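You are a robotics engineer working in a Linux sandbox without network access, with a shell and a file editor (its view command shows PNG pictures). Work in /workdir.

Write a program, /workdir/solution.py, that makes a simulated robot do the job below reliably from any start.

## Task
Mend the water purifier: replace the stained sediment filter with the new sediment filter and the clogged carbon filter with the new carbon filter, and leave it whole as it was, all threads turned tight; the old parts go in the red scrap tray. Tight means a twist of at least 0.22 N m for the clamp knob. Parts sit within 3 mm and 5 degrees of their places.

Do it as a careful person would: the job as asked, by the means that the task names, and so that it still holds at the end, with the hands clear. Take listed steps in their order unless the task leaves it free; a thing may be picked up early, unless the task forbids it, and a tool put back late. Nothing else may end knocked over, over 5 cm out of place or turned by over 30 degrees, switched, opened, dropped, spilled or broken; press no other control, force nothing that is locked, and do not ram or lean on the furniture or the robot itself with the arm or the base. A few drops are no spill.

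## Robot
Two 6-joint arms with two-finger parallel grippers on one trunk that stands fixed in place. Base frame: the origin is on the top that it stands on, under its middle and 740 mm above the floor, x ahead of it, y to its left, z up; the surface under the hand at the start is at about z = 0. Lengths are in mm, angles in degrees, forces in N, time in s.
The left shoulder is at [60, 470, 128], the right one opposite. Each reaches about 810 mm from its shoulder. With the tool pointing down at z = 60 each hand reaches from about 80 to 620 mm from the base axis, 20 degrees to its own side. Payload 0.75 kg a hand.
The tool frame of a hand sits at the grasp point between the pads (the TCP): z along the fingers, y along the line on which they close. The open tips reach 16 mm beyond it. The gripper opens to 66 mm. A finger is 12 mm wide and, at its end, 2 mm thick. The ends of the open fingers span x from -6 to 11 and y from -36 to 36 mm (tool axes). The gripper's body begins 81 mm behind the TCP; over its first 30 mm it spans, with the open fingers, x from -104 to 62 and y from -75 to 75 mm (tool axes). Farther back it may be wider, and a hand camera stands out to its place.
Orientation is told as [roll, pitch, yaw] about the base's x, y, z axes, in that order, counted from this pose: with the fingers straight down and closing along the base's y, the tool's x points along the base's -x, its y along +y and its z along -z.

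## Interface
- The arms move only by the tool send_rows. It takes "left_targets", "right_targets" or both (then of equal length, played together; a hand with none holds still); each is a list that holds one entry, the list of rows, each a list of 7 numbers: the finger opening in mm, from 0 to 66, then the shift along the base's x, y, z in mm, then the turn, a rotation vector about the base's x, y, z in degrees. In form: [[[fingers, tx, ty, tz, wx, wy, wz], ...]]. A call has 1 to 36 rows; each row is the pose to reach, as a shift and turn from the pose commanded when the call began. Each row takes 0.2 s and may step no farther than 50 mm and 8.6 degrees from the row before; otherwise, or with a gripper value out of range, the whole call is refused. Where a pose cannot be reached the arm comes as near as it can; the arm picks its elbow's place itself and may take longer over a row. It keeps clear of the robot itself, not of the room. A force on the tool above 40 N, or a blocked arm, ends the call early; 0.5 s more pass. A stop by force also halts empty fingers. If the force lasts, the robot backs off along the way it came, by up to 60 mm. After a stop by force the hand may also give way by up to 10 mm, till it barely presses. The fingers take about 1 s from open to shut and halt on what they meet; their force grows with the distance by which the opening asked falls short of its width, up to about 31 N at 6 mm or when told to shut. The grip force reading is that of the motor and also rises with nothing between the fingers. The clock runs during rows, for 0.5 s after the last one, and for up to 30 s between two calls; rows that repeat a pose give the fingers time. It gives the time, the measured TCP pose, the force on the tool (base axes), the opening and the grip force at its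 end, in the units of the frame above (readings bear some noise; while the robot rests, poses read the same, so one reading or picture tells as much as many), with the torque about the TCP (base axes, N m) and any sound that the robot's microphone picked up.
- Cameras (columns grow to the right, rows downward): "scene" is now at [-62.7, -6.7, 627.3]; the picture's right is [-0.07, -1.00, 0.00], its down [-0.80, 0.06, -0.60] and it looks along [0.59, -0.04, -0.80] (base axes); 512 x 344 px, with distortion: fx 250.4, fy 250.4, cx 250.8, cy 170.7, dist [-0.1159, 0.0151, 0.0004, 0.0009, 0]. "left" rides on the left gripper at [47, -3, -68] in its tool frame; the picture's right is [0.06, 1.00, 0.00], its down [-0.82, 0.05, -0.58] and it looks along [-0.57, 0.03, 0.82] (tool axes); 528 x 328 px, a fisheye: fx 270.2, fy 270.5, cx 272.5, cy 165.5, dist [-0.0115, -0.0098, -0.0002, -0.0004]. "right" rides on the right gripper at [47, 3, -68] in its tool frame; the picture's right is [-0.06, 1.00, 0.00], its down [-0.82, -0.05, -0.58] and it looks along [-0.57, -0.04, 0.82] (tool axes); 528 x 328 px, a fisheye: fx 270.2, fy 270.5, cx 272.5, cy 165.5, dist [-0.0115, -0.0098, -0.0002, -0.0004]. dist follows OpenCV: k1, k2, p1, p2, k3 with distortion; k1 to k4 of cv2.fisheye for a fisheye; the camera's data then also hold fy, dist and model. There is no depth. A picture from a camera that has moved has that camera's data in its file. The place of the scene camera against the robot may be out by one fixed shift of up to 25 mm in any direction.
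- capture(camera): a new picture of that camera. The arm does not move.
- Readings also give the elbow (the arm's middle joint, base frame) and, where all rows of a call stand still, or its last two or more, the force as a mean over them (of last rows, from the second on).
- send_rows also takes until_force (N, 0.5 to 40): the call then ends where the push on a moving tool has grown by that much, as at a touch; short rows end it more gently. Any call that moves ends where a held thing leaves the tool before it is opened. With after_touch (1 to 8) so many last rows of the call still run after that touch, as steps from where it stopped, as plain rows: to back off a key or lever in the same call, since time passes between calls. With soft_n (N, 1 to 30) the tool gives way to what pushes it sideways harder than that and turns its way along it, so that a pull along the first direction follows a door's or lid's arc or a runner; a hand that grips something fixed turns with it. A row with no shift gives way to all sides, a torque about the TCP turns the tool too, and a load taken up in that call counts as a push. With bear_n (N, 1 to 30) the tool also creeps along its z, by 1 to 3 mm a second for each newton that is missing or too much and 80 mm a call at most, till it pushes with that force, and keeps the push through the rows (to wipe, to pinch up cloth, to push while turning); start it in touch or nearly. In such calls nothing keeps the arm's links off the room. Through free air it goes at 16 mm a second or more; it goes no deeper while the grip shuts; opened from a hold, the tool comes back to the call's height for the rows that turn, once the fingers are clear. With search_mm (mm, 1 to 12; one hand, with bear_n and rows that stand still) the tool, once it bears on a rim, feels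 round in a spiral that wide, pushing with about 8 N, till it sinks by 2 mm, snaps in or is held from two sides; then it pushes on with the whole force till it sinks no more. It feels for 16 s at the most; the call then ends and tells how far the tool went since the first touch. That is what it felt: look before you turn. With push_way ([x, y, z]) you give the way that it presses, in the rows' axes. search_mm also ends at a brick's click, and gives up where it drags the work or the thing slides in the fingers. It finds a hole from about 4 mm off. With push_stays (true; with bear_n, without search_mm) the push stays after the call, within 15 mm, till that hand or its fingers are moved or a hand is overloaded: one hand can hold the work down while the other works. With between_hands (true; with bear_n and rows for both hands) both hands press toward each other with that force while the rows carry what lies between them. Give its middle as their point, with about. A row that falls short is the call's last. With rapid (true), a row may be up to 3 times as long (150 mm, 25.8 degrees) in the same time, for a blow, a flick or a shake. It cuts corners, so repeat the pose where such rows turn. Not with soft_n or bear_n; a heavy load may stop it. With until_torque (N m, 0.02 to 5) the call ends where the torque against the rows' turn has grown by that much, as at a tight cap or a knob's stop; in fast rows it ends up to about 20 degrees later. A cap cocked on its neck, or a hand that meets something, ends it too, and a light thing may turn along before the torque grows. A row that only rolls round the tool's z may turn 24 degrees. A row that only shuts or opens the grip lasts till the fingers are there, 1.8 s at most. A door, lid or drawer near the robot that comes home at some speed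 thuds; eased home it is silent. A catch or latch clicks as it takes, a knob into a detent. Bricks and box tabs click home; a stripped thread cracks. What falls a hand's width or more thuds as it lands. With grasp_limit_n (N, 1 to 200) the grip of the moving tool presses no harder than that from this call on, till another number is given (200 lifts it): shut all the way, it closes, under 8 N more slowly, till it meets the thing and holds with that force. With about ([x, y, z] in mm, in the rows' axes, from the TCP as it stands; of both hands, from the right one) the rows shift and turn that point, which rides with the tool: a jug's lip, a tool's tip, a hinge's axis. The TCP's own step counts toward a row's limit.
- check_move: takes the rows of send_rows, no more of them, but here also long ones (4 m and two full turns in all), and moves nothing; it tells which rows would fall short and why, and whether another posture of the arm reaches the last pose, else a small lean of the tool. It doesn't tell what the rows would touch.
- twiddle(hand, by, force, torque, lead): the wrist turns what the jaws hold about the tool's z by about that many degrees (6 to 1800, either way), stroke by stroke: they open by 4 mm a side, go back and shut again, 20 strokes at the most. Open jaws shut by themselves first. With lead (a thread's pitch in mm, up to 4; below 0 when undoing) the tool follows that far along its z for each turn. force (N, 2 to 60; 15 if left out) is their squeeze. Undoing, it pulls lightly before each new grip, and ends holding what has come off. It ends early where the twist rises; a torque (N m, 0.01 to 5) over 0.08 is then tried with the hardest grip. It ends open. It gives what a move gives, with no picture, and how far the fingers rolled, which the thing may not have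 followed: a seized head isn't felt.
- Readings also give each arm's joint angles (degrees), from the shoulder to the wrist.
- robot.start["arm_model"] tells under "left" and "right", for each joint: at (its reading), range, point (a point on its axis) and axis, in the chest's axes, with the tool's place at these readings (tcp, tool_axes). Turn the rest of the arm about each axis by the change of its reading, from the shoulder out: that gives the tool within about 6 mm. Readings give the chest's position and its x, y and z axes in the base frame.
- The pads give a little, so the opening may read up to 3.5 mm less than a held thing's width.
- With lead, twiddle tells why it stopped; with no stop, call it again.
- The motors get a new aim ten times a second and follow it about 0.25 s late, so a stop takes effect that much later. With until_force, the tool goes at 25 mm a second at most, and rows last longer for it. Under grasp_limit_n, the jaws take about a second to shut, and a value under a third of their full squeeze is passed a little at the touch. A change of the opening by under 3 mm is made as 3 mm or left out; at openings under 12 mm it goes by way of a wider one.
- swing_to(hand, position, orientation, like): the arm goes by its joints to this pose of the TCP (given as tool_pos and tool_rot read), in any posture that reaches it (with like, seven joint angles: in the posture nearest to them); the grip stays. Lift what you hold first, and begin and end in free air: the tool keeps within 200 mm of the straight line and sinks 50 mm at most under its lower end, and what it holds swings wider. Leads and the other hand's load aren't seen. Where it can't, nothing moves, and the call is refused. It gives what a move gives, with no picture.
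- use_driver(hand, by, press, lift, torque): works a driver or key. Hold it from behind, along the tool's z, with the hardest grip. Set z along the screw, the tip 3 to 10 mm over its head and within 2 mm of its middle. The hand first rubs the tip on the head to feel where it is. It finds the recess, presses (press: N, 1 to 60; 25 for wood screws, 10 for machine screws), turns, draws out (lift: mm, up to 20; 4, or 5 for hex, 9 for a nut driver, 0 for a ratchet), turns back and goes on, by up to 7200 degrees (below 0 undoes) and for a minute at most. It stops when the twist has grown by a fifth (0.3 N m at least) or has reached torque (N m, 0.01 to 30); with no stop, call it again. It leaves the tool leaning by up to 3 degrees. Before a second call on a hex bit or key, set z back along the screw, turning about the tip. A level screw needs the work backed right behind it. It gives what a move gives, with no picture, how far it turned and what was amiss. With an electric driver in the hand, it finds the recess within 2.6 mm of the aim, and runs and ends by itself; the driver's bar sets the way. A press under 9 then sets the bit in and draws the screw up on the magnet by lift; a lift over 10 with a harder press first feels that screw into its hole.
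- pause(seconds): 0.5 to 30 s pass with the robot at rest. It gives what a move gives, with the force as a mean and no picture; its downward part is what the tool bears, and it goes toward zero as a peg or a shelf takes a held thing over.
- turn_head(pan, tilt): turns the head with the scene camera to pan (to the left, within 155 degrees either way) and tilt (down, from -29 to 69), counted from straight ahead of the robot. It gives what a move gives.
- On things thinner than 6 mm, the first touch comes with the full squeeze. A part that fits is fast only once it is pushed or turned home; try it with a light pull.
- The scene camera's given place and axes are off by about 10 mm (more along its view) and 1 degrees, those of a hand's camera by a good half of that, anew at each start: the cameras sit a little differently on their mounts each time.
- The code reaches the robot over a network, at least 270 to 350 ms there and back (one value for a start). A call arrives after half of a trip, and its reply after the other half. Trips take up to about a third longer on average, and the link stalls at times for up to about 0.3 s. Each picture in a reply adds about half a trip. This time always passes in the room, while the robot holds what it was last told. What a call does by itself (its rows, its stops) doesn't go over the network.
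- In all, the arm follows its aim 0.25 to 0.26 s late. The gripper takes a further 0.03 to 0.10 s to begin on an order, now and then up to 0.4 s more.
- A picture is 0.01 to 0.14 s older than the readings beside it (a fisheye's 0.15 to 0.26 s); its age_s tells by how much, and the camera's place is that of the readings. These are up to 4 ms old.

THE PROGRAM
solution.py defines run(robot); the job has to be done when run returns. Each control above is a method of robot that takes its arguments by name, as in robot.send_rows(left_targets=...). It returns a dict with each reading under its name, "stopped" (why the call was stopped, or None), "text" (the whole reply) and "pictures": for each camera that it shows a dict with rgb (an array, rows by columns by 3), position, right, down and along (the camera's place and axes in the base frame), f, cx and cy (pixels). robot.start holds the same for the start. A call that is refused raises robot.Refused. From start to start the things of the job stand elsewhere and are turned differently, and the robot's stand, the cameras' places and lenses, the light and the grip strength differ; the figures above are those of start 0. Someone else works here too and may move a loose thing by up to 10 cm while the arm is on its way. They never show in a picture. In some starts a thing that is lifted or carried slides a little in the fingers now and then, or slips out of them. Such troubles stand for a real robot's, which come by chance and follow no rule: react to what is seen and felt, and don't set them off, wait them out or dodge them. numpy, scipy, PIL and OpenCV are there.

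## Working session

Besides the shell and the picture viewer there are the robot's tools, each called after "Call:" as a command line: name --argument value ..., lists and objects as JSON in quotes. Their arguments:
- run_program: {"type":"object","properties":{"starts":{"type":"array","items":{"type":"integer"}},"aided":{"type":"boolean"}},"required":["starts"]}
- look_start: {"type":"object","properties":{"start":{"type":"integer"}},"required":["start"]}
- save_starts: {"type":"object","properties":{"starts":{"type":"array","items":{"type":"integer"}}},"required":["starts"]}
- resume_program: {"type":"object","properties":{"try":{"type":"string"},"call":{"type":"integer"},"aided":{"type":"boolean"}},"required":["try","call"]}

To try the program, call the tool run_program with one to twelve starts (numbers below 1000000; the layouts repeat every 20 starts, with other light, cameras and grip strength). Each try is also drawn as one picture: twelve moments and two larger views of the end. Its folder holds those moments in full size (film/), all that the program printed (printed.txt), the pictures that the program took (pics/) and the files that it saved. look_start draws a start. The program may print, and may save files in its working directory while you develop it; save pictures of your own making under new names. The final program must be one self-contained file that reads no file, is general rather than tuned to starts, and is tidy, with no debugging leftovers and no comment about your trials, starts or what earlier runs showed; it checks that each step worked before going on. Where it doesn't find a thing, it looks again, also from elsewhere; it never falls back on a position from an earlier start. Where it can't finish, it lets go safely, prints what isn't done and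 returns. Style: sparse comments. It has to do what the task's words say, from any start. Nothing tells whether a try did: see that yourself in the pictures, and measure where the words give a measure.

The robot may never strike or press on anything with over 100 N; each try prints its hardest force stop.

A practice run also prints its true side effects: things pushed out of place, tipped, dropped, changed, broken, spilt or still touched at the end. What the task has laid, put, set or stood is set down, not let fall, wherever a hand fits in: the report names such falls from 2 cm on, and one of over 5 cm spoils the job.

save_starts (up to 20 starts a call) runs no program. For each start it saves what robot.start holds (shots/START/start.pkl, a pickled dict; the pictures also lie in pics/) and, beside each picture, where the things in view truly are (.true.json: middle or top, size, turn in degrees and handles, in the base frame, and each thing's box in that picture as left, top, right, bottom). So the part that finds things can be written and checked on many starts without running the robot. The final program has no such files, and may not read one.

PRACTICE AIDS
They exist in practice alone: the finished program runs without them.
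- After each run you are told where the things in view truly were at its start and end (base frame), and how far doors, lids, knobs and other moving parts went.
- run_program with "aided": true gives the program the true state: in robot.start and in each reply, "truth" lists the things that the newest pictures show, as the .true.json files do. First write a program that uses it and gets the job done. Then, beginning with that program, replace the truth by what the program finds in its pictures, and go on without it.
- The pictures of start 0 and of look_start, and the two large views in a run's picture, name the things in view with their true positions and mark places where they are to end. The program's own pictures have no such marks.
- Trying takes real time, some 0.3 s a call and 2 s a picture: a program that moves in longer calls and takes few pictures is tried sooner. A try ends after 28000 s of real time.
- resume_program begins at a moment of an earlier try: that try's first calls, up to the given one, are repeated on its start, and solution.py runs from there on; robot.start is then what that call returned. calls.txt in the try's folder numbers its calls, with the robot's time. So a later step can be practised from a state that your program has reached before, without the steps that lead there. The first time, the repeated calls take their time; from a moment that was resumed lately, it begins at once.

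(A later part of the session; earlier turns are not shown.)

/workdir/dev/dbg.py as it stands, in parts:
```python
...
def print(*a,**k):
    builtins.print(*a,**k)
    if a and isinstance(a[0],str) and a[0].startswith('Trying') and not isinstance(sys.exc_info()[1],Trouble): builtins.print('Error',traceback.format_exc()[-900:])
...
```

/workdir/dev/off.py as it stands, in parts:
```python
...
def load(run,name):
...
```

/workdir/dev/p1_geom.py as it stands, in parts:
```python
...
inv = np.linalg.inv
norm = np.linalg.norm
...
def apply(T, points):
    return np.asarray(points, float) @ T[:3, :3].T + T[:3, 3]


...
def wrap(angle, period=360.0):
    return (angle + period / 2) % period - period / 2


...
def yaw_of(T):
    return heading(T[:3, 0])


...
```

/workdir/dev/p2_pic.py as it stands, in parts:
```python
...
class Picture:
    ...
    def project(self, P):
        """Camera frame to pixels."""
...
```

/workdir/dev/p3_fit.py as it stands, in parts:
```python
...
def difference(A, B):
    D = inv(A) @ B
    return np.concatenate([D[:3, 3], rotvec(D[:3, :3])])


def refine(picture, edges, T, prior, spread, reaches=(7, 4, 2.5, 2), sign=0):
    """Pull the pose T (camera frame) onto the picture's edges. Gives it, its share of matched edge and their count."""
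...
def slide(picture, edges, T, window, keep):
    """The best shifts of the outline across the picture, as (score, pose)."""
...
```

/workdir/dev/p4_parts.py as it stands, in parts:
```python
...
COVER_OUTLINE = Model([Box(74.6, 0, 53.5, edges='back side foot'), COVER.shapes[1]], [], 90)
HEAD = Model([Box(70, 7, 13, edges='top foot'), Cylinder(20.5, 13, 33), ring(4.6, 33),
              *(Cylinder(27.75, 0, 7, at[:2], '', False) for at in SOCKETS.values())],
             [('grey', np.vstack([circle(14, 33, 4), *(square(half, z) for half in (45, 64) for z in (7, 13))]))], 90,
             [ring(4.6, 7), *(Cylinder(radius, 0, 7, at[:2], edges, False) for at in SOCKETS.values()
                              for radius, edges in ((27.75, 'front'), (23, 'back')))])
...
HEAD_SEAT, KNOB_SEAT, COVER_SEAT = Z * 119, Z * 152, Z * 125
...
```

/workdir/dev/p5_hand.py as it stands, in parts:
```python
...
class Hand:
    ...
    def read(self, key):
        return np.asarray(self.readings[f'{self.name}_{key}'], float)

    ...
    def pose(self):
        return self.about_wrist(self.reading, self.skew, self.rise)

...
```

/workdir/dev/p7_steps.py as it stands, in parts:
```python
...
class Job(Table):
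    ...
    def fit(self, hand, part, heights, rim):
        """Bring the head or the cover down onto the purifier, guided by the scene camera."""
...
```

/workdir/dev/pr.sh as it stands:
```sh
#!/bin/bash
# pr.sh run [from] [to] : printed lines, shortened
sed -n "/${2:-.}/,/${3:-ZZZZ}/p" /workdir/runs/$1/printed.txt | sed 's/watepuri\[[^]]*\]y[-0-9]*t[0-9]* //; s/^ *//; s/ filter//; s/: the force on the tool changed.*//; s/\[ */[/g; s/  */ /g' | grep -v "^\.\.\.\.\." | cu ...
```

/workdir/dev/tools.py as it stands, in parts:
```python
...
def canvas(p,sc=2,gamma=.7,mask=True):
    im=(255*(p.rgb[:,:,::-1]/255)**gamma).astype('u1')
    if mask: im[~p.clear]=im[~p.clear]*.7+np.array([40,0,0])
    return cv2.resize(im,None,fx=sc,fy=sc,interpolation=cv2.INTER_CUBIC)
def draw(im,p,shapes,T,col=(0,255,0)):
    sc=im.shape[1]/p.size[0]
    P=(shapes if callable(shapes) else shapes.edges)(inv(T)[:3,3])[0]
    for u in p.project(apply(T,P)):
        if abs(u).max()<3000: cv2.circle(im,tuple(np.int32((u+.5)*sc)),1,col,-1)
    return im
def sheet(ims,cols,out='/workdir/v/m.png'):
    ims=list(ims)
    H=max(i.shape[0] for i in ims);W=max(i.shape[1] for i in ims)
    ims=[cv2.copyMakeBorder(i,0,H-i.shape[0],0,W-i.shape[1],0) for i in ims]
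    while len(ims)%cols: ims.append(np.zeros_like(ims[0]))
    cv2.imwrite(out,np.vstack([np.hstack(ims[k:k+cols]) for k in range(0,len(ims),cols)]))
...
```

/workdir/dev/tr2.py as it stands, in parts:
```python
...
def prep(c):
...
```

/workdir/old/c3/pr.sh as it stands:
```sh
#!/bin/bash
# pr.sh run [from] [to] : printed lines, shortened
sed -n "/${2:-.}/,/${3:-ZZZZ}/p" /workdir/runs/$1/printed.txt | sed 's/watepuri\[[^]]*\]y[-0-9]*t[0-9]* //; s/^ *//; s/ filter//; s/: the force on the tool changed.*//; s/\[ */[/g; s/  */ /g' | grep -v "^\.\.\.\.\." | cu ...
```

```bash
cd /workdir && cat dev/dbg.py | head -150; cat dev/g4.py; cat dev/tools.py; ls runs | tail -20
```

```text
# ---- practice scaffolding
import pickle,base64,sys,io,time
np.set_printoptions(precision=1,suppress=True,linewidth=200)
FITS=[]
class Spy:
    def __init__(s,r,n0=0):
        s.r=r; s.start=r.start; s.Refused=r.Refused; s.log=[]; s.n0=n0; s.truth={t['name']:t for t in r.start.get('truth',[])}; s.last=dict(r.start)
    def __getattr__(s,n):
        if n.startswith('__'): raise AttributeError(n)
        f=getattr(s.r,n)
        def g(**k):
            drop=n=='send_rows' and dropping(k)
            o=f(**k); s.last.update(o)
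            if drop:
                s.log.append((n,k,o)); k={drop:[[[0.]*7]*3]}; o=f(**k); s.last.update(o)
            if n=='capture': s.truth={t['name']:t for t in o.get('truth',[])}
            s.log.append((n,k,o))
            if o.get('stopped'): print('      STOP',s.n,o['stopped'][:110])
            for w in ('thud','click','crack'):
                if w in o.get('text',''): print('      SOUND',s.n,[l for l in o['text'].split('\n') if w in l])
            return o
        return g
    @property
    def n(s): return s.n0+len(s.log)
    def tr(s,*names):
        return ' '.join(f"{n.split()[0][:4]}{n.split()[1][:4]}{[int(v) for v in t['centre']]}y{t.get('yaw') or 0:.0f}t{t.get('tilt')}" for n,t in s.truth.items() if any(k in n for k in names) and 'centre' in t)
PLAN={}; SPY=None; DROPS={}; JOB=[]
def dropping(k):
    key=next(x for x in k if 'targets' in x); h=JOB[0].hands[key.split('_')[0]]
    if not h.held or not DROPS.get(h.held.name) or len(k)>1: return
    rows=np.array(k[key][0]); run=np.cumsum(norm(np.diff(rows[:,1:4],axis=0,prepend=0),axis=1)); D=DROPS[h.held.name]
    if run[-1]<D[0]: D[0]-=run[-1]; return
    i=int(np.argmax(run>=D.pop(0))); rows=np.vstack([rows,[rows[-1]]*3])[:min(i+3,36)]; rows[i:,0]=66; k[key]=[rows.tolist()]; print('   DROP',h.held.name); return key
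def show(h,tag=''):
    T=h.pose
    print('   ',tag,'#%d t%.0f'%(SPY.n,h.readings['time_s']),h.name,T[:3,3],'z',T[:3,2]*57.3,'q6',h.read('joint angles')[6],'F',h.read('contact_force'),'Tz %.2f'%h.read('torque')[2],'w',h.width)
_locate=locate
LAST=[0,0]
def locate(picture,model,camera,guess,*a):
    t=time.time(); o=_locate(picture,model,camera,guess,*a); LAST[:]=o[1],o[2],time.time()-t
    FITS.append((SPY.n,picture.rgb.astype('u1'),np.packbits(picture.clear),{k:getattr(picture,k) for k in('focal','centre','dist','fisheye','pose','size')},[(type(x).__name__,vars(x)) for x in model.shapes],model.spots,model.period,camera,guess,a,tuple(o)))
    return o
_look=Hand.look
def look(h,thing,*a,**k):
    G=thing.pose; ok=_look(h,thing,*a,**k); W=thing.pose
    key={'purifier':['cover','head','knob'] if len(thing.parts)>2 else ['head','knob','water']}.get(thing.name,[thing.name])
    print(f"      look #{SPY.n} {h.name[0]} {thing.name} {'ok' if ok else 'FAIL'} q{LAST[0]:.2f} c{LAST[1]:.2f} {LAST[2]:.1f}s",*((apply(W,thing.own.middle),'l%.0f'%lean_of(W),'d',difference(G,W)) if thing.astray else (W[:2,3],'y%.1f'%yaw_of(W),'d',W[:2,3]-G[:2,3],'skew',rotvec(h.skew)[:2],'rise %.1f'%h.rise)),SPY.tr(*key))
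    return ok
Hand.look=look
_inspect=Hand.inspect
def inspect(h,*a,**k):
    ok=_inspect(h,*a,**k); W=h.pose@h.grasp
    print(f"      inspect #{SPY.n} {h.held.name} {'ok' if ok else 'FAIL'}",h.grasp[:3,3],'axis',h.grasp[:2,2]*57.3,'at',W[:3,3],'y%.1f'%yaw_of(W),SPY.tr(h.held.name))
    return ok
Hand.inspect=inspect
_spot=Table.spot
def spot(j,p,thing,*a,**k):
    o=_spot(j,p,thing,*a,**k); print(f"      spot #{SPY.n} {thing.name} {'FAIL' if o is None else 'ok'} q{LAST[0]:.2f} c{LAST[1]:.2f} {LAST[2]:.1f}s",thing.pose[:3,3],'y%.0f'%yaw_of(thing.pose),SPY.tr(thing.name)); return o
Table.spot=spot
_send=Hand.send
def send(h,*a,**k):
    th=h.held
    try: return _send(h,*a,**k)
    except Trouble:
        print('SLIP',SPY.n,th.name,'at',th.pose[:3,3],'t=%.0f'%SPY.last['time_s'],(SPY.log[-1][2]['stopped'] or '')[:60],'w',h.width); raise
Hand.send=send
_search=Table.search
def search(j,th):
    t=time.time()
    try: _search(j,th)
    finally: print('   SEARCH #%d %.0fs'%(SPY.n,time.time()-t),th.name,apply(th.pose,th.own.middle),'lean %.0f'%lean_of(th.pose),SPY.tr(th.name))
Table.search=search
_add=Search.add
def add(s,p,cam,place,r,lift):
    t=time.time(); _add(s,p,cam,place,r,lift); th=s.thing
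    pickle.dump((p.data,p.pose,np.packbits(p.clear),cam,place,r,lift,s.lost,th.name),open('hunt_%d_%d.pkl'%(SPY.n,len(s.views)),'wb'))
    cv2.imwrite('hunt_%d.png'%SPY.n,np.where(p.clear[...,None],p.rgb,p.rgb*.4)[...,::-1].astype('u1'))
    print('      hunt #%d %.0fs'%(SPY.n,time.time()-t),'at',place.round(),' | '.join('%.2f/%.2f/%.1f %s l%.0f'%(c,b,d,apply(T,th.own.middle).round(),lean_of(T)) for T,c,b,d in s.leads[:3]),SPY.tr(th.name))
Search.add=add
def _traced(name):
    f=getattr(Job,name)
    def g(j,h,*a,**k):
        o=f(j,h,*a,**k); show(h,name+(' %.1f'%o if isinstance(o,float) else '')); return o
    setattr(Job,name,g)
for _n in ('close_in','seize','bear','lift','carry'): _traced(_n)
_guide=Job.guide
def guide(j,h,v,*a):
    G=inv(j.purifier.pose)@h.pose@h.grasp; _guide(j,h,v,*a); T=inv(j.purifier.pose)@h.pose@h.grasp; q=0; s=j.seats[h.held]; t={n.split()[-1]:v for n,v in SPY.truth.items()}; tr=''
    if 'purifier' in t and h.held.name.split()[-1] in t:
        P=t['purifier']; L=t[h.held.name.split()[-1]]; c=np.array(P['centre'])-rot(Z*P['yaw'])@[28,0,0]
        tr=((rot(-Z*P['yaw'])@(np.array(L['centre'])-c))[:2],L['centre'][2]-s[2,3]-(39 if h.held is j.cover else 16.5),'y%.0f t%d'%(wrap(L['yaw']-P['yaw']),L['tilt']))
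    print('      guide #%d q%.2f'%(SPY.n,q),'guess',(G-s)[:3,3],'seen',(T-s)[:3,3],'y%.1f'%wrap(yaw_of(T)-yaw_of(s)),'lean',T[:2,2]*57.3,'true',*tr)
Job.guide=guide
_trace=Job.trace
def trace(j,view,part,guess,spread,hand=None):
    T=_trace(j,view,part,guess,spread,hand)
    if hand is None: print('      CHECK #%d'%SPY.n,part.name,difference(guess,T),SPY.tr(part.name))
    return T
Job.trace=trace
import traceback,builtins
def print(*a,**k):
    builtins.print(*a,**k)
    if a and isinstance(a[0],str) and a[0].startswith('Trying') and not isinstance(sys.exc_info()[1],Trouble): builtins.print('Error',traceback.format_exc()[-900:])
_choose=Table.choose
def choose(j,h,thing,goal):
    t=time.time(); c,g,H=_choose(j,h,thing,goal); T=j.pose_of(thing)@H
    print('      choose',h.name,thing.name,'cost %.0f spin %.0f lean %.0f %.1fs'%(c,spin_of(h.name,T),180-lean_of(T),time.time()-t)); return c,g,H
Table.choose=choose
_pinit=Picture.__init__
def pinit(p,d): _pinit(p,d); p.data=d
Picture.__init__=pinit
def unpic(d,T,c):
    p=Picture(d); p.pose=T; p.clear=np.unpackbits(c)[:p.clear.size].reshape(p.clear.shape)>0; return p
class _P(pickle.Pickler):
    def persistent_id(s,o):
        if isinstance(o,Spy): return 'robot'
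        if o is SPY.readings: return 'readings'
        if isinstance(o,type) and o.__name__ in ('Job','Hand','Thing','Grip','Model','Box','Cylinder','Picture'): return 'class '+o.__name__
        if isinstance(o,Picture): return ('pic',o.data,o.pose,np.packbits(o.clear))
        if isinstance(o,Model):
            for k,v in globals().items():
                if v is o: return 'class '+k
class _U(pickle.Unpickler):
    def persistent_load(s,i): return unpic(*i[1:]) if isinstance(i,tuple) else SPY if i=='robot' else SPY.readings if i=='readings' else globals()[i[6:]]
def checkpoint(job,name):
    with open(f'ck_{name}_{SPY.n}.pkl','wb') as f: _P(f).dump(job)
    print(f'== {name} done at call {SPY.n}, t={SPY.last["time_s"]:.0f}')
def begin(robot):
    global SPY
    if 'STATES' in globals(): globals()['CALL0'],globals()['STATE']=STATES[min(STATES,key=lambda t:abs(t-robot.start['time_s']))]
    SPY=Spy(robot,globals().get('CALL0',0))
    if 'STATE' in globals():
        SPY.readings=dict(robot.start); JOB.append(_U(io.BytesIO(base64.b64decode(STATE))).load()); return JOB[0]
    job=Job(SPY); JOB.append(job); SPY.readings=job.hands['left'].readings; return job
def finish():
    pickle.dump([(n,k,{a:b for a,b in o.items() if a!='pictures' or KEEP or k.get('camera')=='scene'}) for n,k,o in SPY.log],open('log.pkl','wb')); pickle.dump(FITS,open('fits.pkl','wb'))
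KEEP=False
_recover=Job.recover
def recover(j):
    checkpoint(j,'trouble'); _recover(j); checkpoint(j,'recovered')
Job.recover=recover
def full(job,first=0,last=99):
    try:
        for i,s in enumerate(job.steps()):
            if i<first or i>last: continue
            DROPS.clear()
            if i in PLAN: DROPS[PLAN[i][0]]=[PLAN[i][1]]; print('PLAN',i,PLAN[i])
            if not job.attempt(*s): print('GAVE UP',s[0]); break
            checkpoint(job,'s%d'%i)
        else: print('ALL DONE')
def run(robot):
    job=begin(robot); rng=np.random.default_rng(int(robot.start['pictures']['scene']['rgb'].sum()))
    names={1:'cover',2:'clamp knob',3:'filter head',5:'stained sediment filter',6:'new sediment filter',7:'clogged carbon filter',8:'new carbon filter',9:'filter head',10:'clamp knob',12:'cover'}
    for i,n in names.items():
        if i in globals().get('ONLY',names): PLAN[i]=(n,round(rng.uniform(30,160)))
    full(job,globals().get('FIRST',0),globals().get('LAST_STEP',99))
import glob,pickle,json,sys,time,os
for f in sorted(glob.glob('/workdir/dev/p[0-4]_*.py')): exec(open(f).read())
np.set_printoptions(precision=2,suppress=True,linewidth=200)
def toolpose(o,h): return pose(o[h+'_tool_pos'],Rotation.from_euler('xyz',o[h+'_tool_rot'],degrees=True).as_matrix()@DOWN)
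def canvas(p,sc=2,gamma=.7,mask=True):
    im=(255*(p.rgb[:,:,::-1]/255)**gamma).astype('u1')
    if mask: im[~p.clear]=im[~p.clear]*.7+np.array([40,0,0])
    return cv2.resize(im,None,fx=sc,fy=sc,interpolation=cv2.INTER_CUBIC)
def draw(im,p,shapes,T,col=(0,255,0)):
    sc=im.shape[1]/p.size[0]
    P=(shapes if callable(shapes) else shapes.edges)(inv(T)[:3,3])[0]
    for u in p.project(apply(T,P)):
        if abs(u).max()<3000: cv2.circle(im,tuple(np.int32((u+.5)*sc)),1,col,-1)
    return im
def sheet(ims,cols,out='/workdir/v/m.png'):
    ims=list(ims)
    H=max(i.shape[0] for i in ims);W=max(i.shape[1] for i in ims)
    ims=[cv2.copyMakeBorder(i,0,H-i.shape[0],0,W-i.shape[1],0) for i in ims]
    while len(ims)%cols: ims.append(np.zeros_like(ims[0]))
    cv2.imwrite(out,np.vstack([np.hstack(ims[k:k+cols]) for k in range(0,len(ims),cols)]))
def shots(run):
    last={}
    for nm,k,o in pickle.load(open(f'/workdir/runs/{run}/log.pkl','rb')):
        last.update({a:b for a,b in o.items() if a!='pictures'})
        if nm=='capture': yield k['camera'],o['pictures'][k['camera']],dict(last)
def mount(start,h):
    s=pickle.load(open(f'/workdir/shots/{start}/start.pkl','rb')); p=Picture(s['pictures'][h]); N=inv(p.pose)@toolpose(s,h)
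    return find_fingers(p,N,66.)+(N,)
def tune(build,x0,views,steps=(2,1,.5,.25),spread=(15,15,15,5,5,5),fixed=()):
    """views: [picture,T]; coordinate search on model sizes"""
    x=dict(x0)
    def cost(x,upd=False):
        m=build(**x);s=0
        for v in views:
            T,q,n=refine(v[0],m.edges,v[1],v[1],spread,reaches=(4,2.5))
            s+=q
            if upd: v[1]=T
        return s/len(views)
    best=cost(x,True)
    for st in steps:
        for rep in range(2):
            ch=False
            for k in x:
                if k in fixed: continue
                for sg in (1,-1):
                    while True:
                        y={**x,k:x[k]+sg*st}; c=cost(y)
                        if c>best+1e-4: x=y;best=max(c,cost(x,True));ch=True
                        else: break
            if not ch: break
        print(st,x,round(best,4))
    return x
def fits(run):
    """call number -> list of (picture, model, camera, guess, args, result)"""
    out={}
    for n,rgb,clear,at,shapes,spots,period,camera,guess,a,o in pickle.load(open(f'/workdir/runs/{run}/fits.pkl','rb')):
        p=Picture.__new__(Picture); p.__dict__.update(at); p.rgb=rgb.astype('f4'); p.smooth=cv2.GaussianBlur(p.rgb,(0,0),.8)
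        p.clear=np.unpackbits(clear)[:rgb.shape[0]*rgb.shape[1]].reshape(rgb.shape[:2])>0
        S=[]
        for c,v in shapes:
            s=globals()[c].__new__(globals()[c]); s.__dict__.update(v); S.append(s)
        out.setdefault(n,[]).append((p,Model(S,spots,period),camera,guess,a,o))
    return out
069_start75
069_start76
069_start77
070_start65
070_start76
070_start78
071_start65
071_start76
071_start78
072_start78
073_start65
073_start76
073_start78
074_start76
074_start79
074_start80
074_start81
074_start82
074_start83
074_start84
```

```bash
cd /workdir && W=200 dev/pr.sh 074_start76 | tail -120
```

```text
bear 1.7 #484 t1323 left [16.9 222.8 82.9] z [-0.4 -1.7 -57.3] q6 -33.3 F [0.6 -1.8 2.3] Tz -0.03 w 32.7
bear 1.6 #485 t1325 left [16.9 222.9 82.8] z [-0.4 -1.7 -57.3] q6 -33.3 F [-0.3 -2.1 2.7] Tz -0.01 w 32.7
look #488 l cover ok q0.93 c0.98 0.5s [23.1 225.6] y-90.0 d [4.4 3. ] skew [-2.7 0.8] rise -0.3 puricove[29, 228, 39]y-178t0
look #491 l purifier ok q0.79 c0.97 2.2s [338.4 74.2] y-100.3 d [-0.5 6. ] skew [-3. 1.3] rise -1.6 filthead[349, 77, 135]y-101t0 clamknob[349, 77, 162]y162t0
== recovered done at call 491, t=1337
choose left cover cost 3 spin -23 lean 4 0.5s
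choose right cover cost 21 spin -4 lean 36 0.5s
spot #495 purifier ok q0.78 c0.76 0.3s [346.2 68. 0. ] y-101 puricove[29, 228, 39]y-178t0
choose left cover cost 3 spin -23 lean 4 0.5s
look #498 l cover ok q0.94 c1.00 1.1s [25.2 227.6] y-89.2 d [2.1 2. ] skew [-2.8 1.1] rise 0.7 puricove[29, 228, 39]y-178t0
choose left cover cost 3 spin -22 lean 4 0.4s
look #500 l cover ok q0.92 c0.98 0.7s [22.6 226.2] y-90.1 d [-2.5 -1.4] skew [-2.8 0.8] rise -0.3 puricove[29, 228, 39]y-178t0
look #503 l cover ok q0.90 c0.90 0.8s [22.7 225.5] y-90.2 d [0.1 -0.7] skew [-2.8 0.8] rise -0.4 puricove[29, 228, 39]y-178t0
look #506 l cover ok q0.92 c0.90 0.2s [22.7 225.6] y-90.7 d [-0. 0.1] skew [-2.6 0.8] rise -0.6 puricove[29, 228, 39]y-178t0
close_in #506 t1377 left [23. 224.2 80.6] z [-1.8 -3.4 -57.2] q6 -21.7 F [-0.1 -4.2 -0.2] Tz 0.01 w 53.8
seize #507 t1379 left [23.7 224.4 80.6] z [-1.5 -3.3 -57.2] q6 -21.5 F [-0.4 -2. -0.3] Tz -0.02 w 32.7
lift #508 t1381 left [24.1 228.2 98.8] z [-1.5 -2.4 -57.2] q6 -21.5 F [-0.2 0.7 -5.6] Tz 0.04 w 32.7
inspect #509 cover ok [5.6 -0.4 80.4] axis [-3.7 0.3] at [24.4 229.9 18.3] y-90.4 puricove[30, 231, 58]y-178t1
carry #510 t1387 left [334.8 64.2 273.3] z [3.3 -1.3 -57.2] q6 14.3 F [-7.6 9.5 -8.8] Tz -0.10 w 32.7
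inspect #511 cover ok [5.6 -0.5 80.3] axis [-3.7 0.4] at [334.9 65.6 192.8] y-11.4 puricove[344, 70, 234]y-101t1
guide #512 q0.00 guess [9.1 -1.9 67.8] seen [6.4 -1.9 67.9] y0.9 lean [0.8 -0.1] true [8.3 -3.5] 70.0 y-1 t1
guide #515 q0.00 guess [-0.5 -2. 47.1] seen [0.9 -2.8 47.2] y-0.2 lean [0.3 0.6] true [1.2 -3.7] 49.0 y-2 t0
guide #517 q0.00 guess [-0.2 0.1 50.8] seen [-0.1 0.8 51. ] y-0.5 lean [-0.1 -0.1] true [-0.3 -0.9] 53.0 y-2 t1
guide #520 q0.00 guess [-0.9 -2.5 21.3] seen [-1.6 -2.9 21.3] y0.6 lean [0.1 0.2] true [-0.7 -4.1] 23.0 y-1 t1
guide #523 q0.00 guess [1. 0.4 23.9] seen [1.4 -0. 24. ] y0.1 lean [-0.2 -0.1] true [1.9 -1.6] 26.0 y-1 t1
bear -2.2 #525 t1428 left [340.5 72.5 203.3] z [3.7 -3. -57.1] q6 13.7 F [1.7 -2.4 6.3] Tz 0.06 w 32.7
CHECK #530 cover [2.1 4.6 -0.6 2.6 -1.4 0.5] puricove[349, 78, 164]y-101t0
Trying to put the cover back: the cover sits askew.
== trouble done at call 530, t=1437
hunt #532 11s at [339. 72. 201.] 0.12/0.00/0.1 [340. 61. 172.] l17 | 0.26/0.00/0.2 [355. 69. 151.] l5 | 0.23/0.00/0.2 [354. 69. 153.] l5 puricove[349, 78, 164]y-101t0
hunt #532 13s at [339. 72. 201.] 0.42/0.00/0.2 [357. 70. 149.] l7 | 0.41/0.00/0.2 [358. 71. 147.] l7 | 0.39/0.00/0.2 [356. 70. 151.] l6 puricove[349, 78, 164]y-101t0
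hunt #534 7s at [357. 70. 189.] 1.06/0.65/0.0 [339. 74. 159.] l1 | 0.96/0.65/0.0 [339. 74. 160.] l1 | 0.95/0.58/0.0 [339. 74. 159.] l0 puricove[349, 78, 164]y-101t0
SEARCH #534 38s cover [339.2 74.4 159.4] lean 1 puricove[349, 78, 164]y-101t0
choose left cover cost 4 spin -1 lean 1 0.6s
choose left cover cost 439 spin 55 lean 135 0.1s
choose right cover cost 19 spin -15 lean 28 0.6s
choose right cover cost 422 spin -87 lean 135 0.1s
look #536 l cover ok q0.82 c0.95 0.8s [338.2 74.8 159.2] l1 d [-1.3 0.4 -0.2 0.2 0.3 0.1] puricove[349, 78, 164]y-101t0
choose left cover cost 4 spin -1 lean 1 0.6s
look #538 l cover ok q0.89 c0.99 0.7s [339.4 73.3 160.9] l1 d [1.5 -0.9 1.8 0.6 -0.2 -1.5] puricove[349, 78, 164]y-101t0
look #541 l cover ok q0.87 c1.00 0.9s [339.6 72.9 160.9] l1 d [0.3 -0.3 0. 0.1 -0.1 0. ] puricove[349, 78, 164]y-101t0
look #545 l cover ok q0.85 c0.93 0.3s [340. 72.7 161.2] l1 d [0.4 -0. 0.3 0.1 0.1 -0.4] puricove[349, 78, 164]y-101t0
close_in #545 t1504 left [340.6 69.8 203.3] z [-0.5 0.7 -57.3] q6 -2.1 F [4.3 -7.1 2.1] Tz -0.02 w 53.8
seize #546 t1507 left [340.4 71. 203.7] z [-0.6 0.9 -57.3] q6 -2.1 F [-2.7 4.6 0.3] Tz 0.08 w 32.7
lift #547 t1510 left [341.1 70.9 268.6] z [-0.5 0.5 -57.3] q6 -2.9 F [-8. 10.7 -10.1] Tz 0.03 w 32.7
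carry #548 t1516 left [20.9 235. 113.2] z [-0.9 0.1 -57.3] q6 -35.2 F [0.6 0. -6.1] Tz -0.03 w 32.1
inspect #549 cover ok [1.1 1.1 86. ] axis [-0.2 -0.9] at [21. 235.2 27.2] y-89.6 puricove[27, 235, 67]y-177t1
bear 9.9 #551 t1522 left [18.1 224.1 95.9] z [-0.8 -1. -57.3] q6 -34.9 F [0.9 -1.7 1.1] Tz -0.04 w 32.1
bear 2.8 #552 t1524 left [18.1 224.8 88.8] z [-0.9 -1.1 -57.3] q6 -34.7 F [1. -1.8 0.3] Tz -0.05 w 32.1
bear 1.6 #553 t1526 left [18. 224.1 87.6] z [-0.9 -1.1 -57.3] q6 -34.7 F [1.2 -1.1 4. ] Tz -0.06 w 32.1
look #556 l cover ok q0.91 c0.98 0.4s [19.4 222.7] y-89.6 d [1.2 0.2] skew [-2.9 0.8] rise -0.2 puricove[25, 225, 39]y-178t0
look #559 l purifier ok q0.79 c1.00 1.7s [340.6 72.6] y-100.6 d [1.2 0.2] skew [-2.8 0.7] rise -3.3 filthead[349, 77, 135]y-101t0 clamknob[349, 77, 162]y162t0
== recovered done at call 559, t=1537
choose left cover cost 5 spin -37 lean 4 0.5s
choose right cover cost 21 spin -4 lean 36 0.5s
spot #563 purifier ok q0.79 c0.79 0.4s [346.3 68.6 0. ] y-100 puricove[25, 225, 39]y-178t0
choose left cover cost 5 spin -37 lean 4 0.5s
look #566 l cover ok q0.92 c0.99 1.5s [21.2 223.9] y-88.8 d [1.8 1.2] skew [-2.9 1. ] rise 0.5 puricove[25, 225, 39]y-178t0
choose left cover cost 5 spin -37 lean 4 0.5s
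look #568 l cover ok q0.92 c0.94 0.6s [19. 222.5] y-89.6 d [-2.2 -1.4] skew [-2.9 0.7] rise -0.2 puricove[25, 225, 39]y-178t0
look #571 l cover ok q0.89 c0.91 0.2s [18.7 222. ] y-90.1 d [-0.3 -0.5] skew [-2.6 0.6] rise -1.0 puricove[25, 225, 39]y-178t0
close_in #571 t1569 left [19.4 221.8 79. ] z [-2.7 -2.8 -57.2] q6 -37.2 F [0.3 -0.9 -1.5] Tz 0.01 w 54.0
seize #572 t1572 left [19.1 221.8 79.1] z [-2.8 -2.8 -57.2] q6 -37.2 F [-1.7 0.2 0.4] Tz 0.06 w 32.7
lift #573 t1574 left [20. 224.2 97.6] z [-2.6 -1.9 -57.2] q6 -37.2 F [0.5 -0.1 -5.1] Tz -0.04 w 32.7
inspect #574 cover ok [5.3 0.1 78.8] axis [-3.9 -0.1] at [20.2 225.2 18.5] y-90.1 puricove[26, 227, 58]y-178t1
carry #575 t1580 left [338.1 65.5 271.6] z [2.9 -2.6 -57.2] q6 -1.2 F [-6.8 10.9 -7.7] Tz -0.05 w 32.7
inspect #576 cover ok [5.3 -0. 78.9] axis [-3.9 0. ] at [339.2 66.4 192.6] y-11.1 puricove[346, 72, 235]y-102t1
guide #577 q0.00 guess [6.4 -0.2 67.6] seen [4.5 1.5 67.6] y-0.3 lean [0.8 -0.6] true [6. -1.9] 71.0 y-1 t1
guide #580 q0.00 guess [0.4 -0.8 50.1] seen [1. -1.1 50.1] y-0.2 lean [0. 0.] true [1.2 -3.7] 54.0 y-1 t1
guide #583 q0.00 guess [0.6 -0.5 22.2] seen [0.4 -0.3 22.2] y0.1 lean [-0.3 -0.1] true [1.2 -3.7] 26.0 y0 t1
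bear -3.6 #585 t1608 left [341.2 71.3 200.4] z [2.9 -4.1 -57.1] q6 -0.6 F [6.9 -8. 5.9] Tz -0.10 w 32.7
CHECK #590 cover [3.7 2.7 -1.7 2.2 -1.6 -0.6] puricove[348, 77, 164]y-101t0
Trying to put the cover back: the cover sits askew.
== trouble done at call 590, t=1617
hunt #592 9s at [339. 71. 201.] 0.28/0.00/0.2 [352. 68. 154.] l5 | 0.30/0.00/0.2 [353. 68. 153.] l5 | 0.13/0.00/0.0 [336. 60. 176.] l17 puricove[348, 77, 164]y-101t0
hunt #592 12s at [339. 71. 201.] 0.42/0.00/0.0 [347. 67. 163.] l6 | 0.47/0.00/0.2 [357. 71. 148.] l7 | 0.47/0.00/0.2 [356. 70. 150.] l7 puricove[348, 77, 164]y-101t0
hunt #594 5s at [347. 67. 203.] 0.82/0.40/0.1 [345. 72. 159.] l6 | 0.52/0.67/0.1 [342. 73. 158.] l0 | 0.87/0.40/0.2 [345. 68. 150.] l8 puricove[348, 77, 164]y-101t0
SEARCH #594 32s cover [345. 72.2 159.1] lean 6 puricove[348, 77, 164]y-101t0
choose left cover cost 8 spin 44 lean 2 0.5s
choose left cover cost 424 spin -72 lean 136 0.1s
choose right cover cost 21 spin 2 lean 26 0.4s
choose right cover cost 468 spin -83 lean 142 0.1s
look #596 l cover ok q0.88 c0.94 0.6s [342.1 72.4 158.3] l0 d [0.3 -7.3 -0.3 -6.5 -0.1 -0.4] puricove[348, 77, 164]y-101t0
choose left cover cost 6 spin -0 lean 0 0.5s
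look #598 l cover ok q0.90 c0.99 0.8s [341.2 71.1 158.5] l0 d [1.2 -0.6 0.2 0.1 0.4 -1.2] puricove[348, 77, 164]y-101t0
look #602 l cover ok q0.82 c0.94 0.2s [341.6 71. 159.1] l1 d [-0.1 0.4 0.6 -0. 0.2 -0.6] puricove[348, 77, 164]y-101t0
look #606 l cover ok q0.85 c0.92 0.3s [341.6 71. 159.1] l1 d [0. -0.1 0. -0.1 -0. 0. ] puricove[348, 77, 164]y-101t0
close_in #606 t1681 left [344.2 69.6 200.2] z [-0.2 0.8 -57.3] q6 -2.4 F [-0.9 0.1 -1.3] Tz -0.06 w 53.8
seize #607 t1684 left [343.8 69.2 200.4] z [-0.3 0.8 -57.3] q6 -2.4 F [2.5 -4.6 1.8] Tz 0.00 w 32.7
lift #608 t1687 left [343.3 68.6 265.6] z [-0.3 0.4 -57.3] q6 -3.1 F [-8.2 10.7 -9.7] Tz 0.04 w 32.7
carry #609 t1693 left [20.1 232.7 112.3] z [-0.6 -0.4 -57.3] q6 -35.3 F [0.6 -2.2 -4.5] Tz -0.07 w 32.7
inspect #610 cover ok [1.5 0. 79.2] axis [0.1 0. ] at [20.4 233.3 33. ] y-179.9 puricove[26, 236, 75]y-178t1
bear 9.5 #612 t1698 left [17.3 225.5 88.7] z [-0.1 -1. -57.3] q6 -34.1 F [1.3 -1.7 0.6] Tz -0.01 w 32.7
bear 1.1 #613 t1700 left [17.3 226.1 80.3] z [-0.1 -1. -57.3] q6 -33.9 F [0.5 -0.3 1.3] Tz -0.04 w 32.7
bear -1.8 #614 t1702 left [16.7 226.2 77.5] z [-0.1 -1. -57.3] q6 -33.8 F [0.9 0.4 3. ] Tz 0.00 w 32.7
bear -1.9 #615 t1705 left [16.8 226.3 77.4] z [-0.1 -1. -57.3] q6 -33.8 F [0.4 -0.5 3.5] Tz 0.01 w 32.7
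look #618 l cover ok q0.91 c0.97 0.7s [18.8 227.5] y-179.9 d [1. 1.5] skew [-2.8 0.8] rise -0.5 puricove[25, 229, 39]y-178t0
look #621 l purifier ok q0.78 c0.98 2.4s [340.3 72.4] y-100.5 d [1.6 1. ] skew [-2.9 0.6] rise -3.5 filthead[349, 77, 135]y-101t0 clamknob[349, 77, 162]y162t0
== recovered done at call 621, t=1716
choose left cover cost 9 spin -71 lean 8 0.6s
choose right cover cost 21 spin -4 lean 36 0.6s
spot #625 purifier ok q0.80 c0.76 0.5s [346.4 68.4 0. ] y-100 puricove[25, 229, 39]y-178t0
choose left cover cost 9 spin -71 lean 8 0.7s
look #628 l cover ok q0.92 c0.99 1.7s [21.1 229.2] y-179.0 d [2.3 1.7] skew [-2.9 1.2] rise 0.7 puricove[25, 229, 39]y-178t0
choose left cover cost 9 spin -71 lean 8 0.6s
look #630 l cover ok q0.94 c0.91 0.9s [18.2 228.4] y-179.6 d [-2.8 -0.8] skew [-2.9 0.7] rise -0.1 puricove[25, 229, 39]y-178t0
look #633 l cover ok q0.89 c0.94 0.3s [18.4 227.9] y-180.0 d [0.1 -0.5] skew [-2.7 0.7] rise -0.6 puricove[25, 229, 39]y-178t0
close_in #633 t1752 left [18.1 228.5 80.5] z [-7.3 -2.1 -56.8] q6 -73.2 F [-1.6 -0.3 0.1] Tz 0.03 w 53.8
seize #634 t1755 left [18.4 228.9 80.4] z [-7.3 -2.1 -56.8] q6 -73.1 F [1.2 -2. 2.8] Tz -0.15 w 32.9
lift #635 t1757 left [18.9 233.3 97.8] z [-7.1 -1. -56.8] q6 -72.9 F [-0.7 -0.2 -6.3] Tz -0.05 w 32.9
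inspect #636 cover ok [9.9 0.3 79.8] axis [-7.3 -0.1] at [18.5 234.3 17.5] y179.9 puricove[24, 235, 57]y-178t1
carry #637 t1765 left [338.3 64. 270.8] z [8.4 2.5 -56.6] q6 58.9 F [-6.4 12.5 -9.2] Tz -0.09 w 32.9
inspect #638 cover ok [9.5 0.3 79.8] axis [-7.4 0. ] at [340.6 67. 190.5] y-10.8 puricove[347, 71, 233]y-12t3
guide #639 q0.00 guess [5.3 1.3 65.5] seen [3.4 2.8 65.5] y-1.2 lean [2. -0.7] true [6.8 -0.7] 69.0 y88 t3
guide #642 q0.00 guess [0.5 0.4 50.9] seen [0.7 -0.3 50.9] y0.5 lean [-0.2 -0. ] true [2.2 -3.5] 55.0 y89 t0
guide #645 q0.00 guess [-0.1 0.3 21.9] seen [1.1 0.2 21.9] y-0.4 lean [-0.2 -0.2] true [1.2 -3.7] 26.0 y89 t0
bear -3.8 #647 t1793 left [340.7 71.1 201.6] z [8.4 -0.1 -56.7] q6 62.9 F [6.5 -9.9 8.1] Tz -0.01 w 32.9
CHECK #652 cover [2.1 1.2 0.4 1.6 -1.4 -1. ] puricove[349, 77, 164]y-11t0
== s12 done at call 652, t=1802
ALL DONE
```

```bash
cd /workdir && ls runs/074_start76 | head -50 | tr '\n' ' '; python3 - <<'E'
import pickle,glob,numpy as np
for d in sorted(glob.glob('runs/06[0-9]*')+glob.glob('runs/074*')):
    try: L=pickle.load(open(d+'/log.pkl','rb'))
    except Exception as e: continue
    P=[(t['centre'],t['yaw']) for n,k,o in L if n=='capture' for t in o.get('truth',[]) if t['name']=='water purifier']
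    if P: print(d[5:],len(L),np.ptp([p[0] for p in P],axis=0),np.ptp([p[1] for p in P]))
E
```

```text
calls.txt ck_recovered_491.pkl ck_recovered_559.pkl ck_recovered_621.pkl ck_recovered_65.pkl ck_s0_15.pkl ck_s10_335.pkl ck_s11_402.pkl ck_s12_652.pkl ck_s1_65.pkl ck_s2_135.pkl ck_s3_157.pkl ck_s4_162.pkl ck_s5_209.pkl ck_s6_233.pkl ck_s7_257.pkl ck_s8_285.pkl ck_s9_315.pkl ck_trouble_33.pkl ck_trouble_463.pkl ck_trouble_530.pkl ck_trouble_590.pkl film film.png fits.pkl hunt_38.png hunt_38_1.pkl hunt_38_2.pkl hunt_40.png hunt_40_3.pkl hunt_465.png hunt_465_1.pkl hunt_465_2.pkl hunt_467.png hunt_467_3.pkl hunt_532.png hunt_532_1.pkl hunt_532_2.pkl hunt_534.png hunt_534_3.pkl hunt_592.png hunt_592_1.pkl hunt_592_2.pkl hunt_594.png hunt_594_3.pkl log.pkl pics printed.txt solution.py 060_start100 420 [1. 0. 0.] 0.0
060_start102 517 [0. 0. 0.] 0.0
060_start65 450 [0. 0. 0.] 0.0
061_start66 211 [0. 0. 0.] 0.0
061_start67 150 [0. 0. 0.] 0.0
061_start68 365 [0. 0. 0.] 0.0
061_start69 395 [0. 0. 0.] 0.0
062_start66 26 [0. 0. 0.] 0.0
063_start67 35 [0. 0. 0.] 0.0
064_start66 52 [0. 0. 0.] 0.0
065_start68 47 [0. 0. 0.] 0.0
066_start69 52 [0. 0. 0.] 0.0
067_start69 37 [0. 0. 0.] 0.0
068_start70 340 [0. 0. 0.] 0.0
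068_start71 304 [0. 0. 0.] 0.0
068_start72 156 [0. 0. 0.] 0.0
068_start73 328 [0. 0. 0.] 0.0
069_start74 383 [0. 0. 0.] 0.0
069_start75 973 [0. 0. 0.] 0.0
069_start76 927 [0. 0. 0.] 1.0
069_start77 450 [0. 0. 0.] 0.0
074_start76 652 [0. 0. 0.] 0.0
074_start79 394 [0. 0. 0.] 0.0
074_start80 404 [1. 0. 0.] 0.0
074_start81 365 [0. 1. 0.] 0.0
074_start82 479 [0. 0. 0.] 0.0
074_start83 429 [0. 0. 0.] 0.0
074_start84 491 [0. 0. 0.] 0.0
```

```bash
cd /workdir && python3 dev/tr.py 2>&1 | tail -3; cat > /tmp/t1.py <<'E'
exec(open('/workdir/dev/tr2.py').read())
def trace(p,cam,part,guess,spread):
    guess, edges = cam @ guess, (COVER_OUTLINE if part=='cover' else HEAD).edges
    fits = [refine(p, edges, T, guess, spread, (4, 3, 2, 2)) for _, T in slide(p, edges, guess, max(spread[0], 6) + 2, 4)]
    T, share, _ = max(fits, key=lambda fit: fit[1] - norm((fit[0] - guess)[:3, 3]) / 150)
    return inv(cam)@T,share
R={}
for c in C:
    if c['part']=='cover' and c['final'] and c['truth']['centre'][2]<165: R[c['run']]=c
A=[];B=[]
for run,r in R.items():
    p,cam,_,true,tyaw,V=prep(r); seat=pose(COVER_SEAT)
    T,q=trace(p,cam,'cover',seat,[6,6,.8,.01,.01,4]); S=cam@T
    a=[];b=[]
    for c in C:
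        if c['run']!=run or c['part']!='cover' or c['final']: continue
        if norm(np.subtract(c['data']['along'],r['data']['along']))>1e-3: continue
        p,cam2,guess,true,tyaw,V=prep(c)
        if norm(guess[:2,3])>6: continue
        T1,_=trace(p,cam2,'cover',guess,[6,6,.8,.01,.01,4]); T2,_=trace(p,S@inv(seat),'cover',guess,[6,6,.8,.01,.01,4])
        a.append([*(V@(T1[:3,3]-true))[:2],wrap(yaw_of(T1)-tyaw,90),guess[2,3]-125]); b.append([*(V@(T2[:3,3]-true))[:2],wrap(yaw_of(T2)-tyaw,90)])
    if a:
        a=np.array(a);b=np.array(b); lo=a[:,3]<35
        if lo.any(): A.append(a[lo][-1,:3]);B.append(b[lo][-1]); print(run,'q%.2f'%q,(V@(T-seat)[:3,3]).round(1),A[-1].round(1),B[-1].round(1))
A=np.array(A);B=np.array(B)
for M in A,B: print(M.mean(0),M.std(0),np.percentile(norm(M[:,:2],axis=1),[50,90,100]))
E
python3 /tmp/t1.py
```

```text
/030_start10 6; /030_start11 10; /030_start12 8; /030_start13 7; /030_start15 9; /030_start17 8; /031_start10 22; /032_start17 7; /033_start17 17; /034_start17 23; /035_start10 16; /036_start21 8; /036_start22 2; /036_start25 9; /036_start30 6; /036_start37 6; /049_start41 11; /049_start44 35; /049_start51 13; /049_start52 11; /059_start62 2; /059_start63 4; /059_start64 2; /059_start65 7; 060_start100 11; 060_start102 7; /060_start65 7; /068_start70 9; /068_start71 10; /068_start73 12; /069_start75 8; /069_start76 18; /070_start65 46; /070_start76 56; /070_start78 39; /071_start65 37; /071_start76 34; /071_start78 40; /072_start78 0; /073_start65 34; /073_start76 31; /073_start78 32; /074_start76 19; /074_start79 7; /074_start80 6; /074_start81 6; /074_start82 8; /074_start83 9; /074_start84 6; 036_start21 q0.88 [0.1 0.2 0.2] [0.1 0.  0.7] [-0.2 -0.1  1.4]
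036_start25 q0.87 [ 0.1 -0.9  0.2] [ 1.5  1.4 -0.6] [ 1.2  2.3 -0.9]
036_start30 q0.93 [-0.3 -0.4  0.4] [ 2.4  1.2 -0.3] [ 2.6  1.7 -0.2]
036_start37 q0.90 [ 0.9 -0.7  0.2] [ 0.6 -0.7  1. ] [-0.4 -0.   1.4]
059_start65 q0.84 [ 0.6 -0.2 -0. ] [3.  0.4 0.5] [2.4 0.5 0.3]
060_start100 q0.87 [ 0.9 -0.5  0.2] [ 1.1 -0.4  0.2] [0.  0.1 0.2]
060_start102 q0.87 [ 0.2 -1.1  0.1] [-1.3 -0.1 -0.4] [-1.5  1.  -0.5]
060_start65 q0.84 [0.3 0.1 0.1] [1.4 0.4 0.3] [1.1 0.3 0.8]
068_start70 q0.92 [-0.3 -0.1  0.2] [ 1.7 -0.6  0.4] [ 2.  -0.4  0.4]
068_start71 q0.89 [ 0.6 -0.  -0.4] [0.2 0.2 0.1] [-0.2  0.2 -0.2]
068_start73 q0.89 [0.7 0.6 0.3] [-0.5  0.5 -0.7] [-1.3 -0.1 -0.8]
069_start75 q0.88 [-0.2  0.9 -0.1] [ 1.3  0.3 -0.4] [ 1.6 -0.6 -0.4]
074_start76 q0.59 [ 0.9 -0.2  0.1] [ 3.7 -1.   0.6] [ 2.8 -0.9  1.9]
074_start79 q0.82 [ 0.3 -0.1 -0. ] [ 1.2  1.3 -1.2] [ 0.9  1.4 -1.9]
074_start80 q0.87 [-0.3 -0.3  0. ] [ 2.1 -0.1 -0.1] [ 2.3  0.2 -1. ]
074_start81 q0.88 [-0.3 -0.1 -0.2] [-1.5  1.1 -1. ] [-1.1  1.2 -1.4]
074_start82 q0.89 [-0.8  0.2  0.2] [ 1.3  1.  -0.7] [ 1.9  0.9 -0.9]
074_start83 q0.74 [ 0.3 -0.1  0.2] [ 1.1  1.1 -0.3] [0.7 1.2 0.9]
074_start84 q0.77 [0.7 0.2 0.5] [ 0.6 -0.4  0.5] [-0.4 -0.5  0.9]
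[ 1.05  0.3  -0.08] [1.27 0.71 0.6 ] [1.53 2.75 3.85]
[0.76 0.43 0.  ] [1.34 0.83 0.99] [1.68 2.65 3.06]
```

```bash
cd /workdir && cat > /tmp/t2.py <<'E'
exec(open('/workdir/dev/tr2.py').read())
def trace(p,cam,part,guess,spread):
    guess, edges = cam @ guess, (COVER_OUTLINE if part=='cover' else HEAD).edges
    fits = [refine(p, edges, T, guess, spread, (4, 3, 2, 2)) for _, T in slide(p, edges, guess, max(spread[0], 6) + 2, 4)]
    T, share, _ = max(fits, key=lambda fit: fit[1] - norm((fit[0] - guess)[:3, 3]) / 150)
    return inv(cam)@T,share
ims=[]
for c in C:
    if c['part']=='cover' and c['final'] and c['run'] in('074_start76','074_start83','074_start84'):
        p,cam,_,true,tyaw,V=prep(c); seat=pose(COVER_SEAT)
        T,q=trace(p,cam,'cover',seat,[8,8,4,3,3,4]); print(c['run'],q,difference(seat,T))
        u=p.project(apply(cam,Z*140)).astype(int)
        for k in (0,1):
            im=canvas(p,5,1.5,False)
            if k: draw(im,p,COVER_OUTLINE,cam@seat); draw(im,p,COVER_OUTLINE,cam@T,(0,0,255))
            ims.append(im[5*(u[1]-55):5*(u[1]+55),5*(u[0]-55):5*(u[0]+55)])
sheet(ims[::2]+ims[1::2],3)
E
python3 /tmp/t2.py
```

```text
074_start76 0.6218446891444139 [-1.44  2.3   0.16  1.51  1.53 -0.95]
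074_start83 0.7822149367398571 [-1.56  0.91 -0.59  1.08  1.6  -0.86]
074_start84 0.8026710535550481 [-0.51  0.26  1.49  1.15  0.61 -0.31]
```

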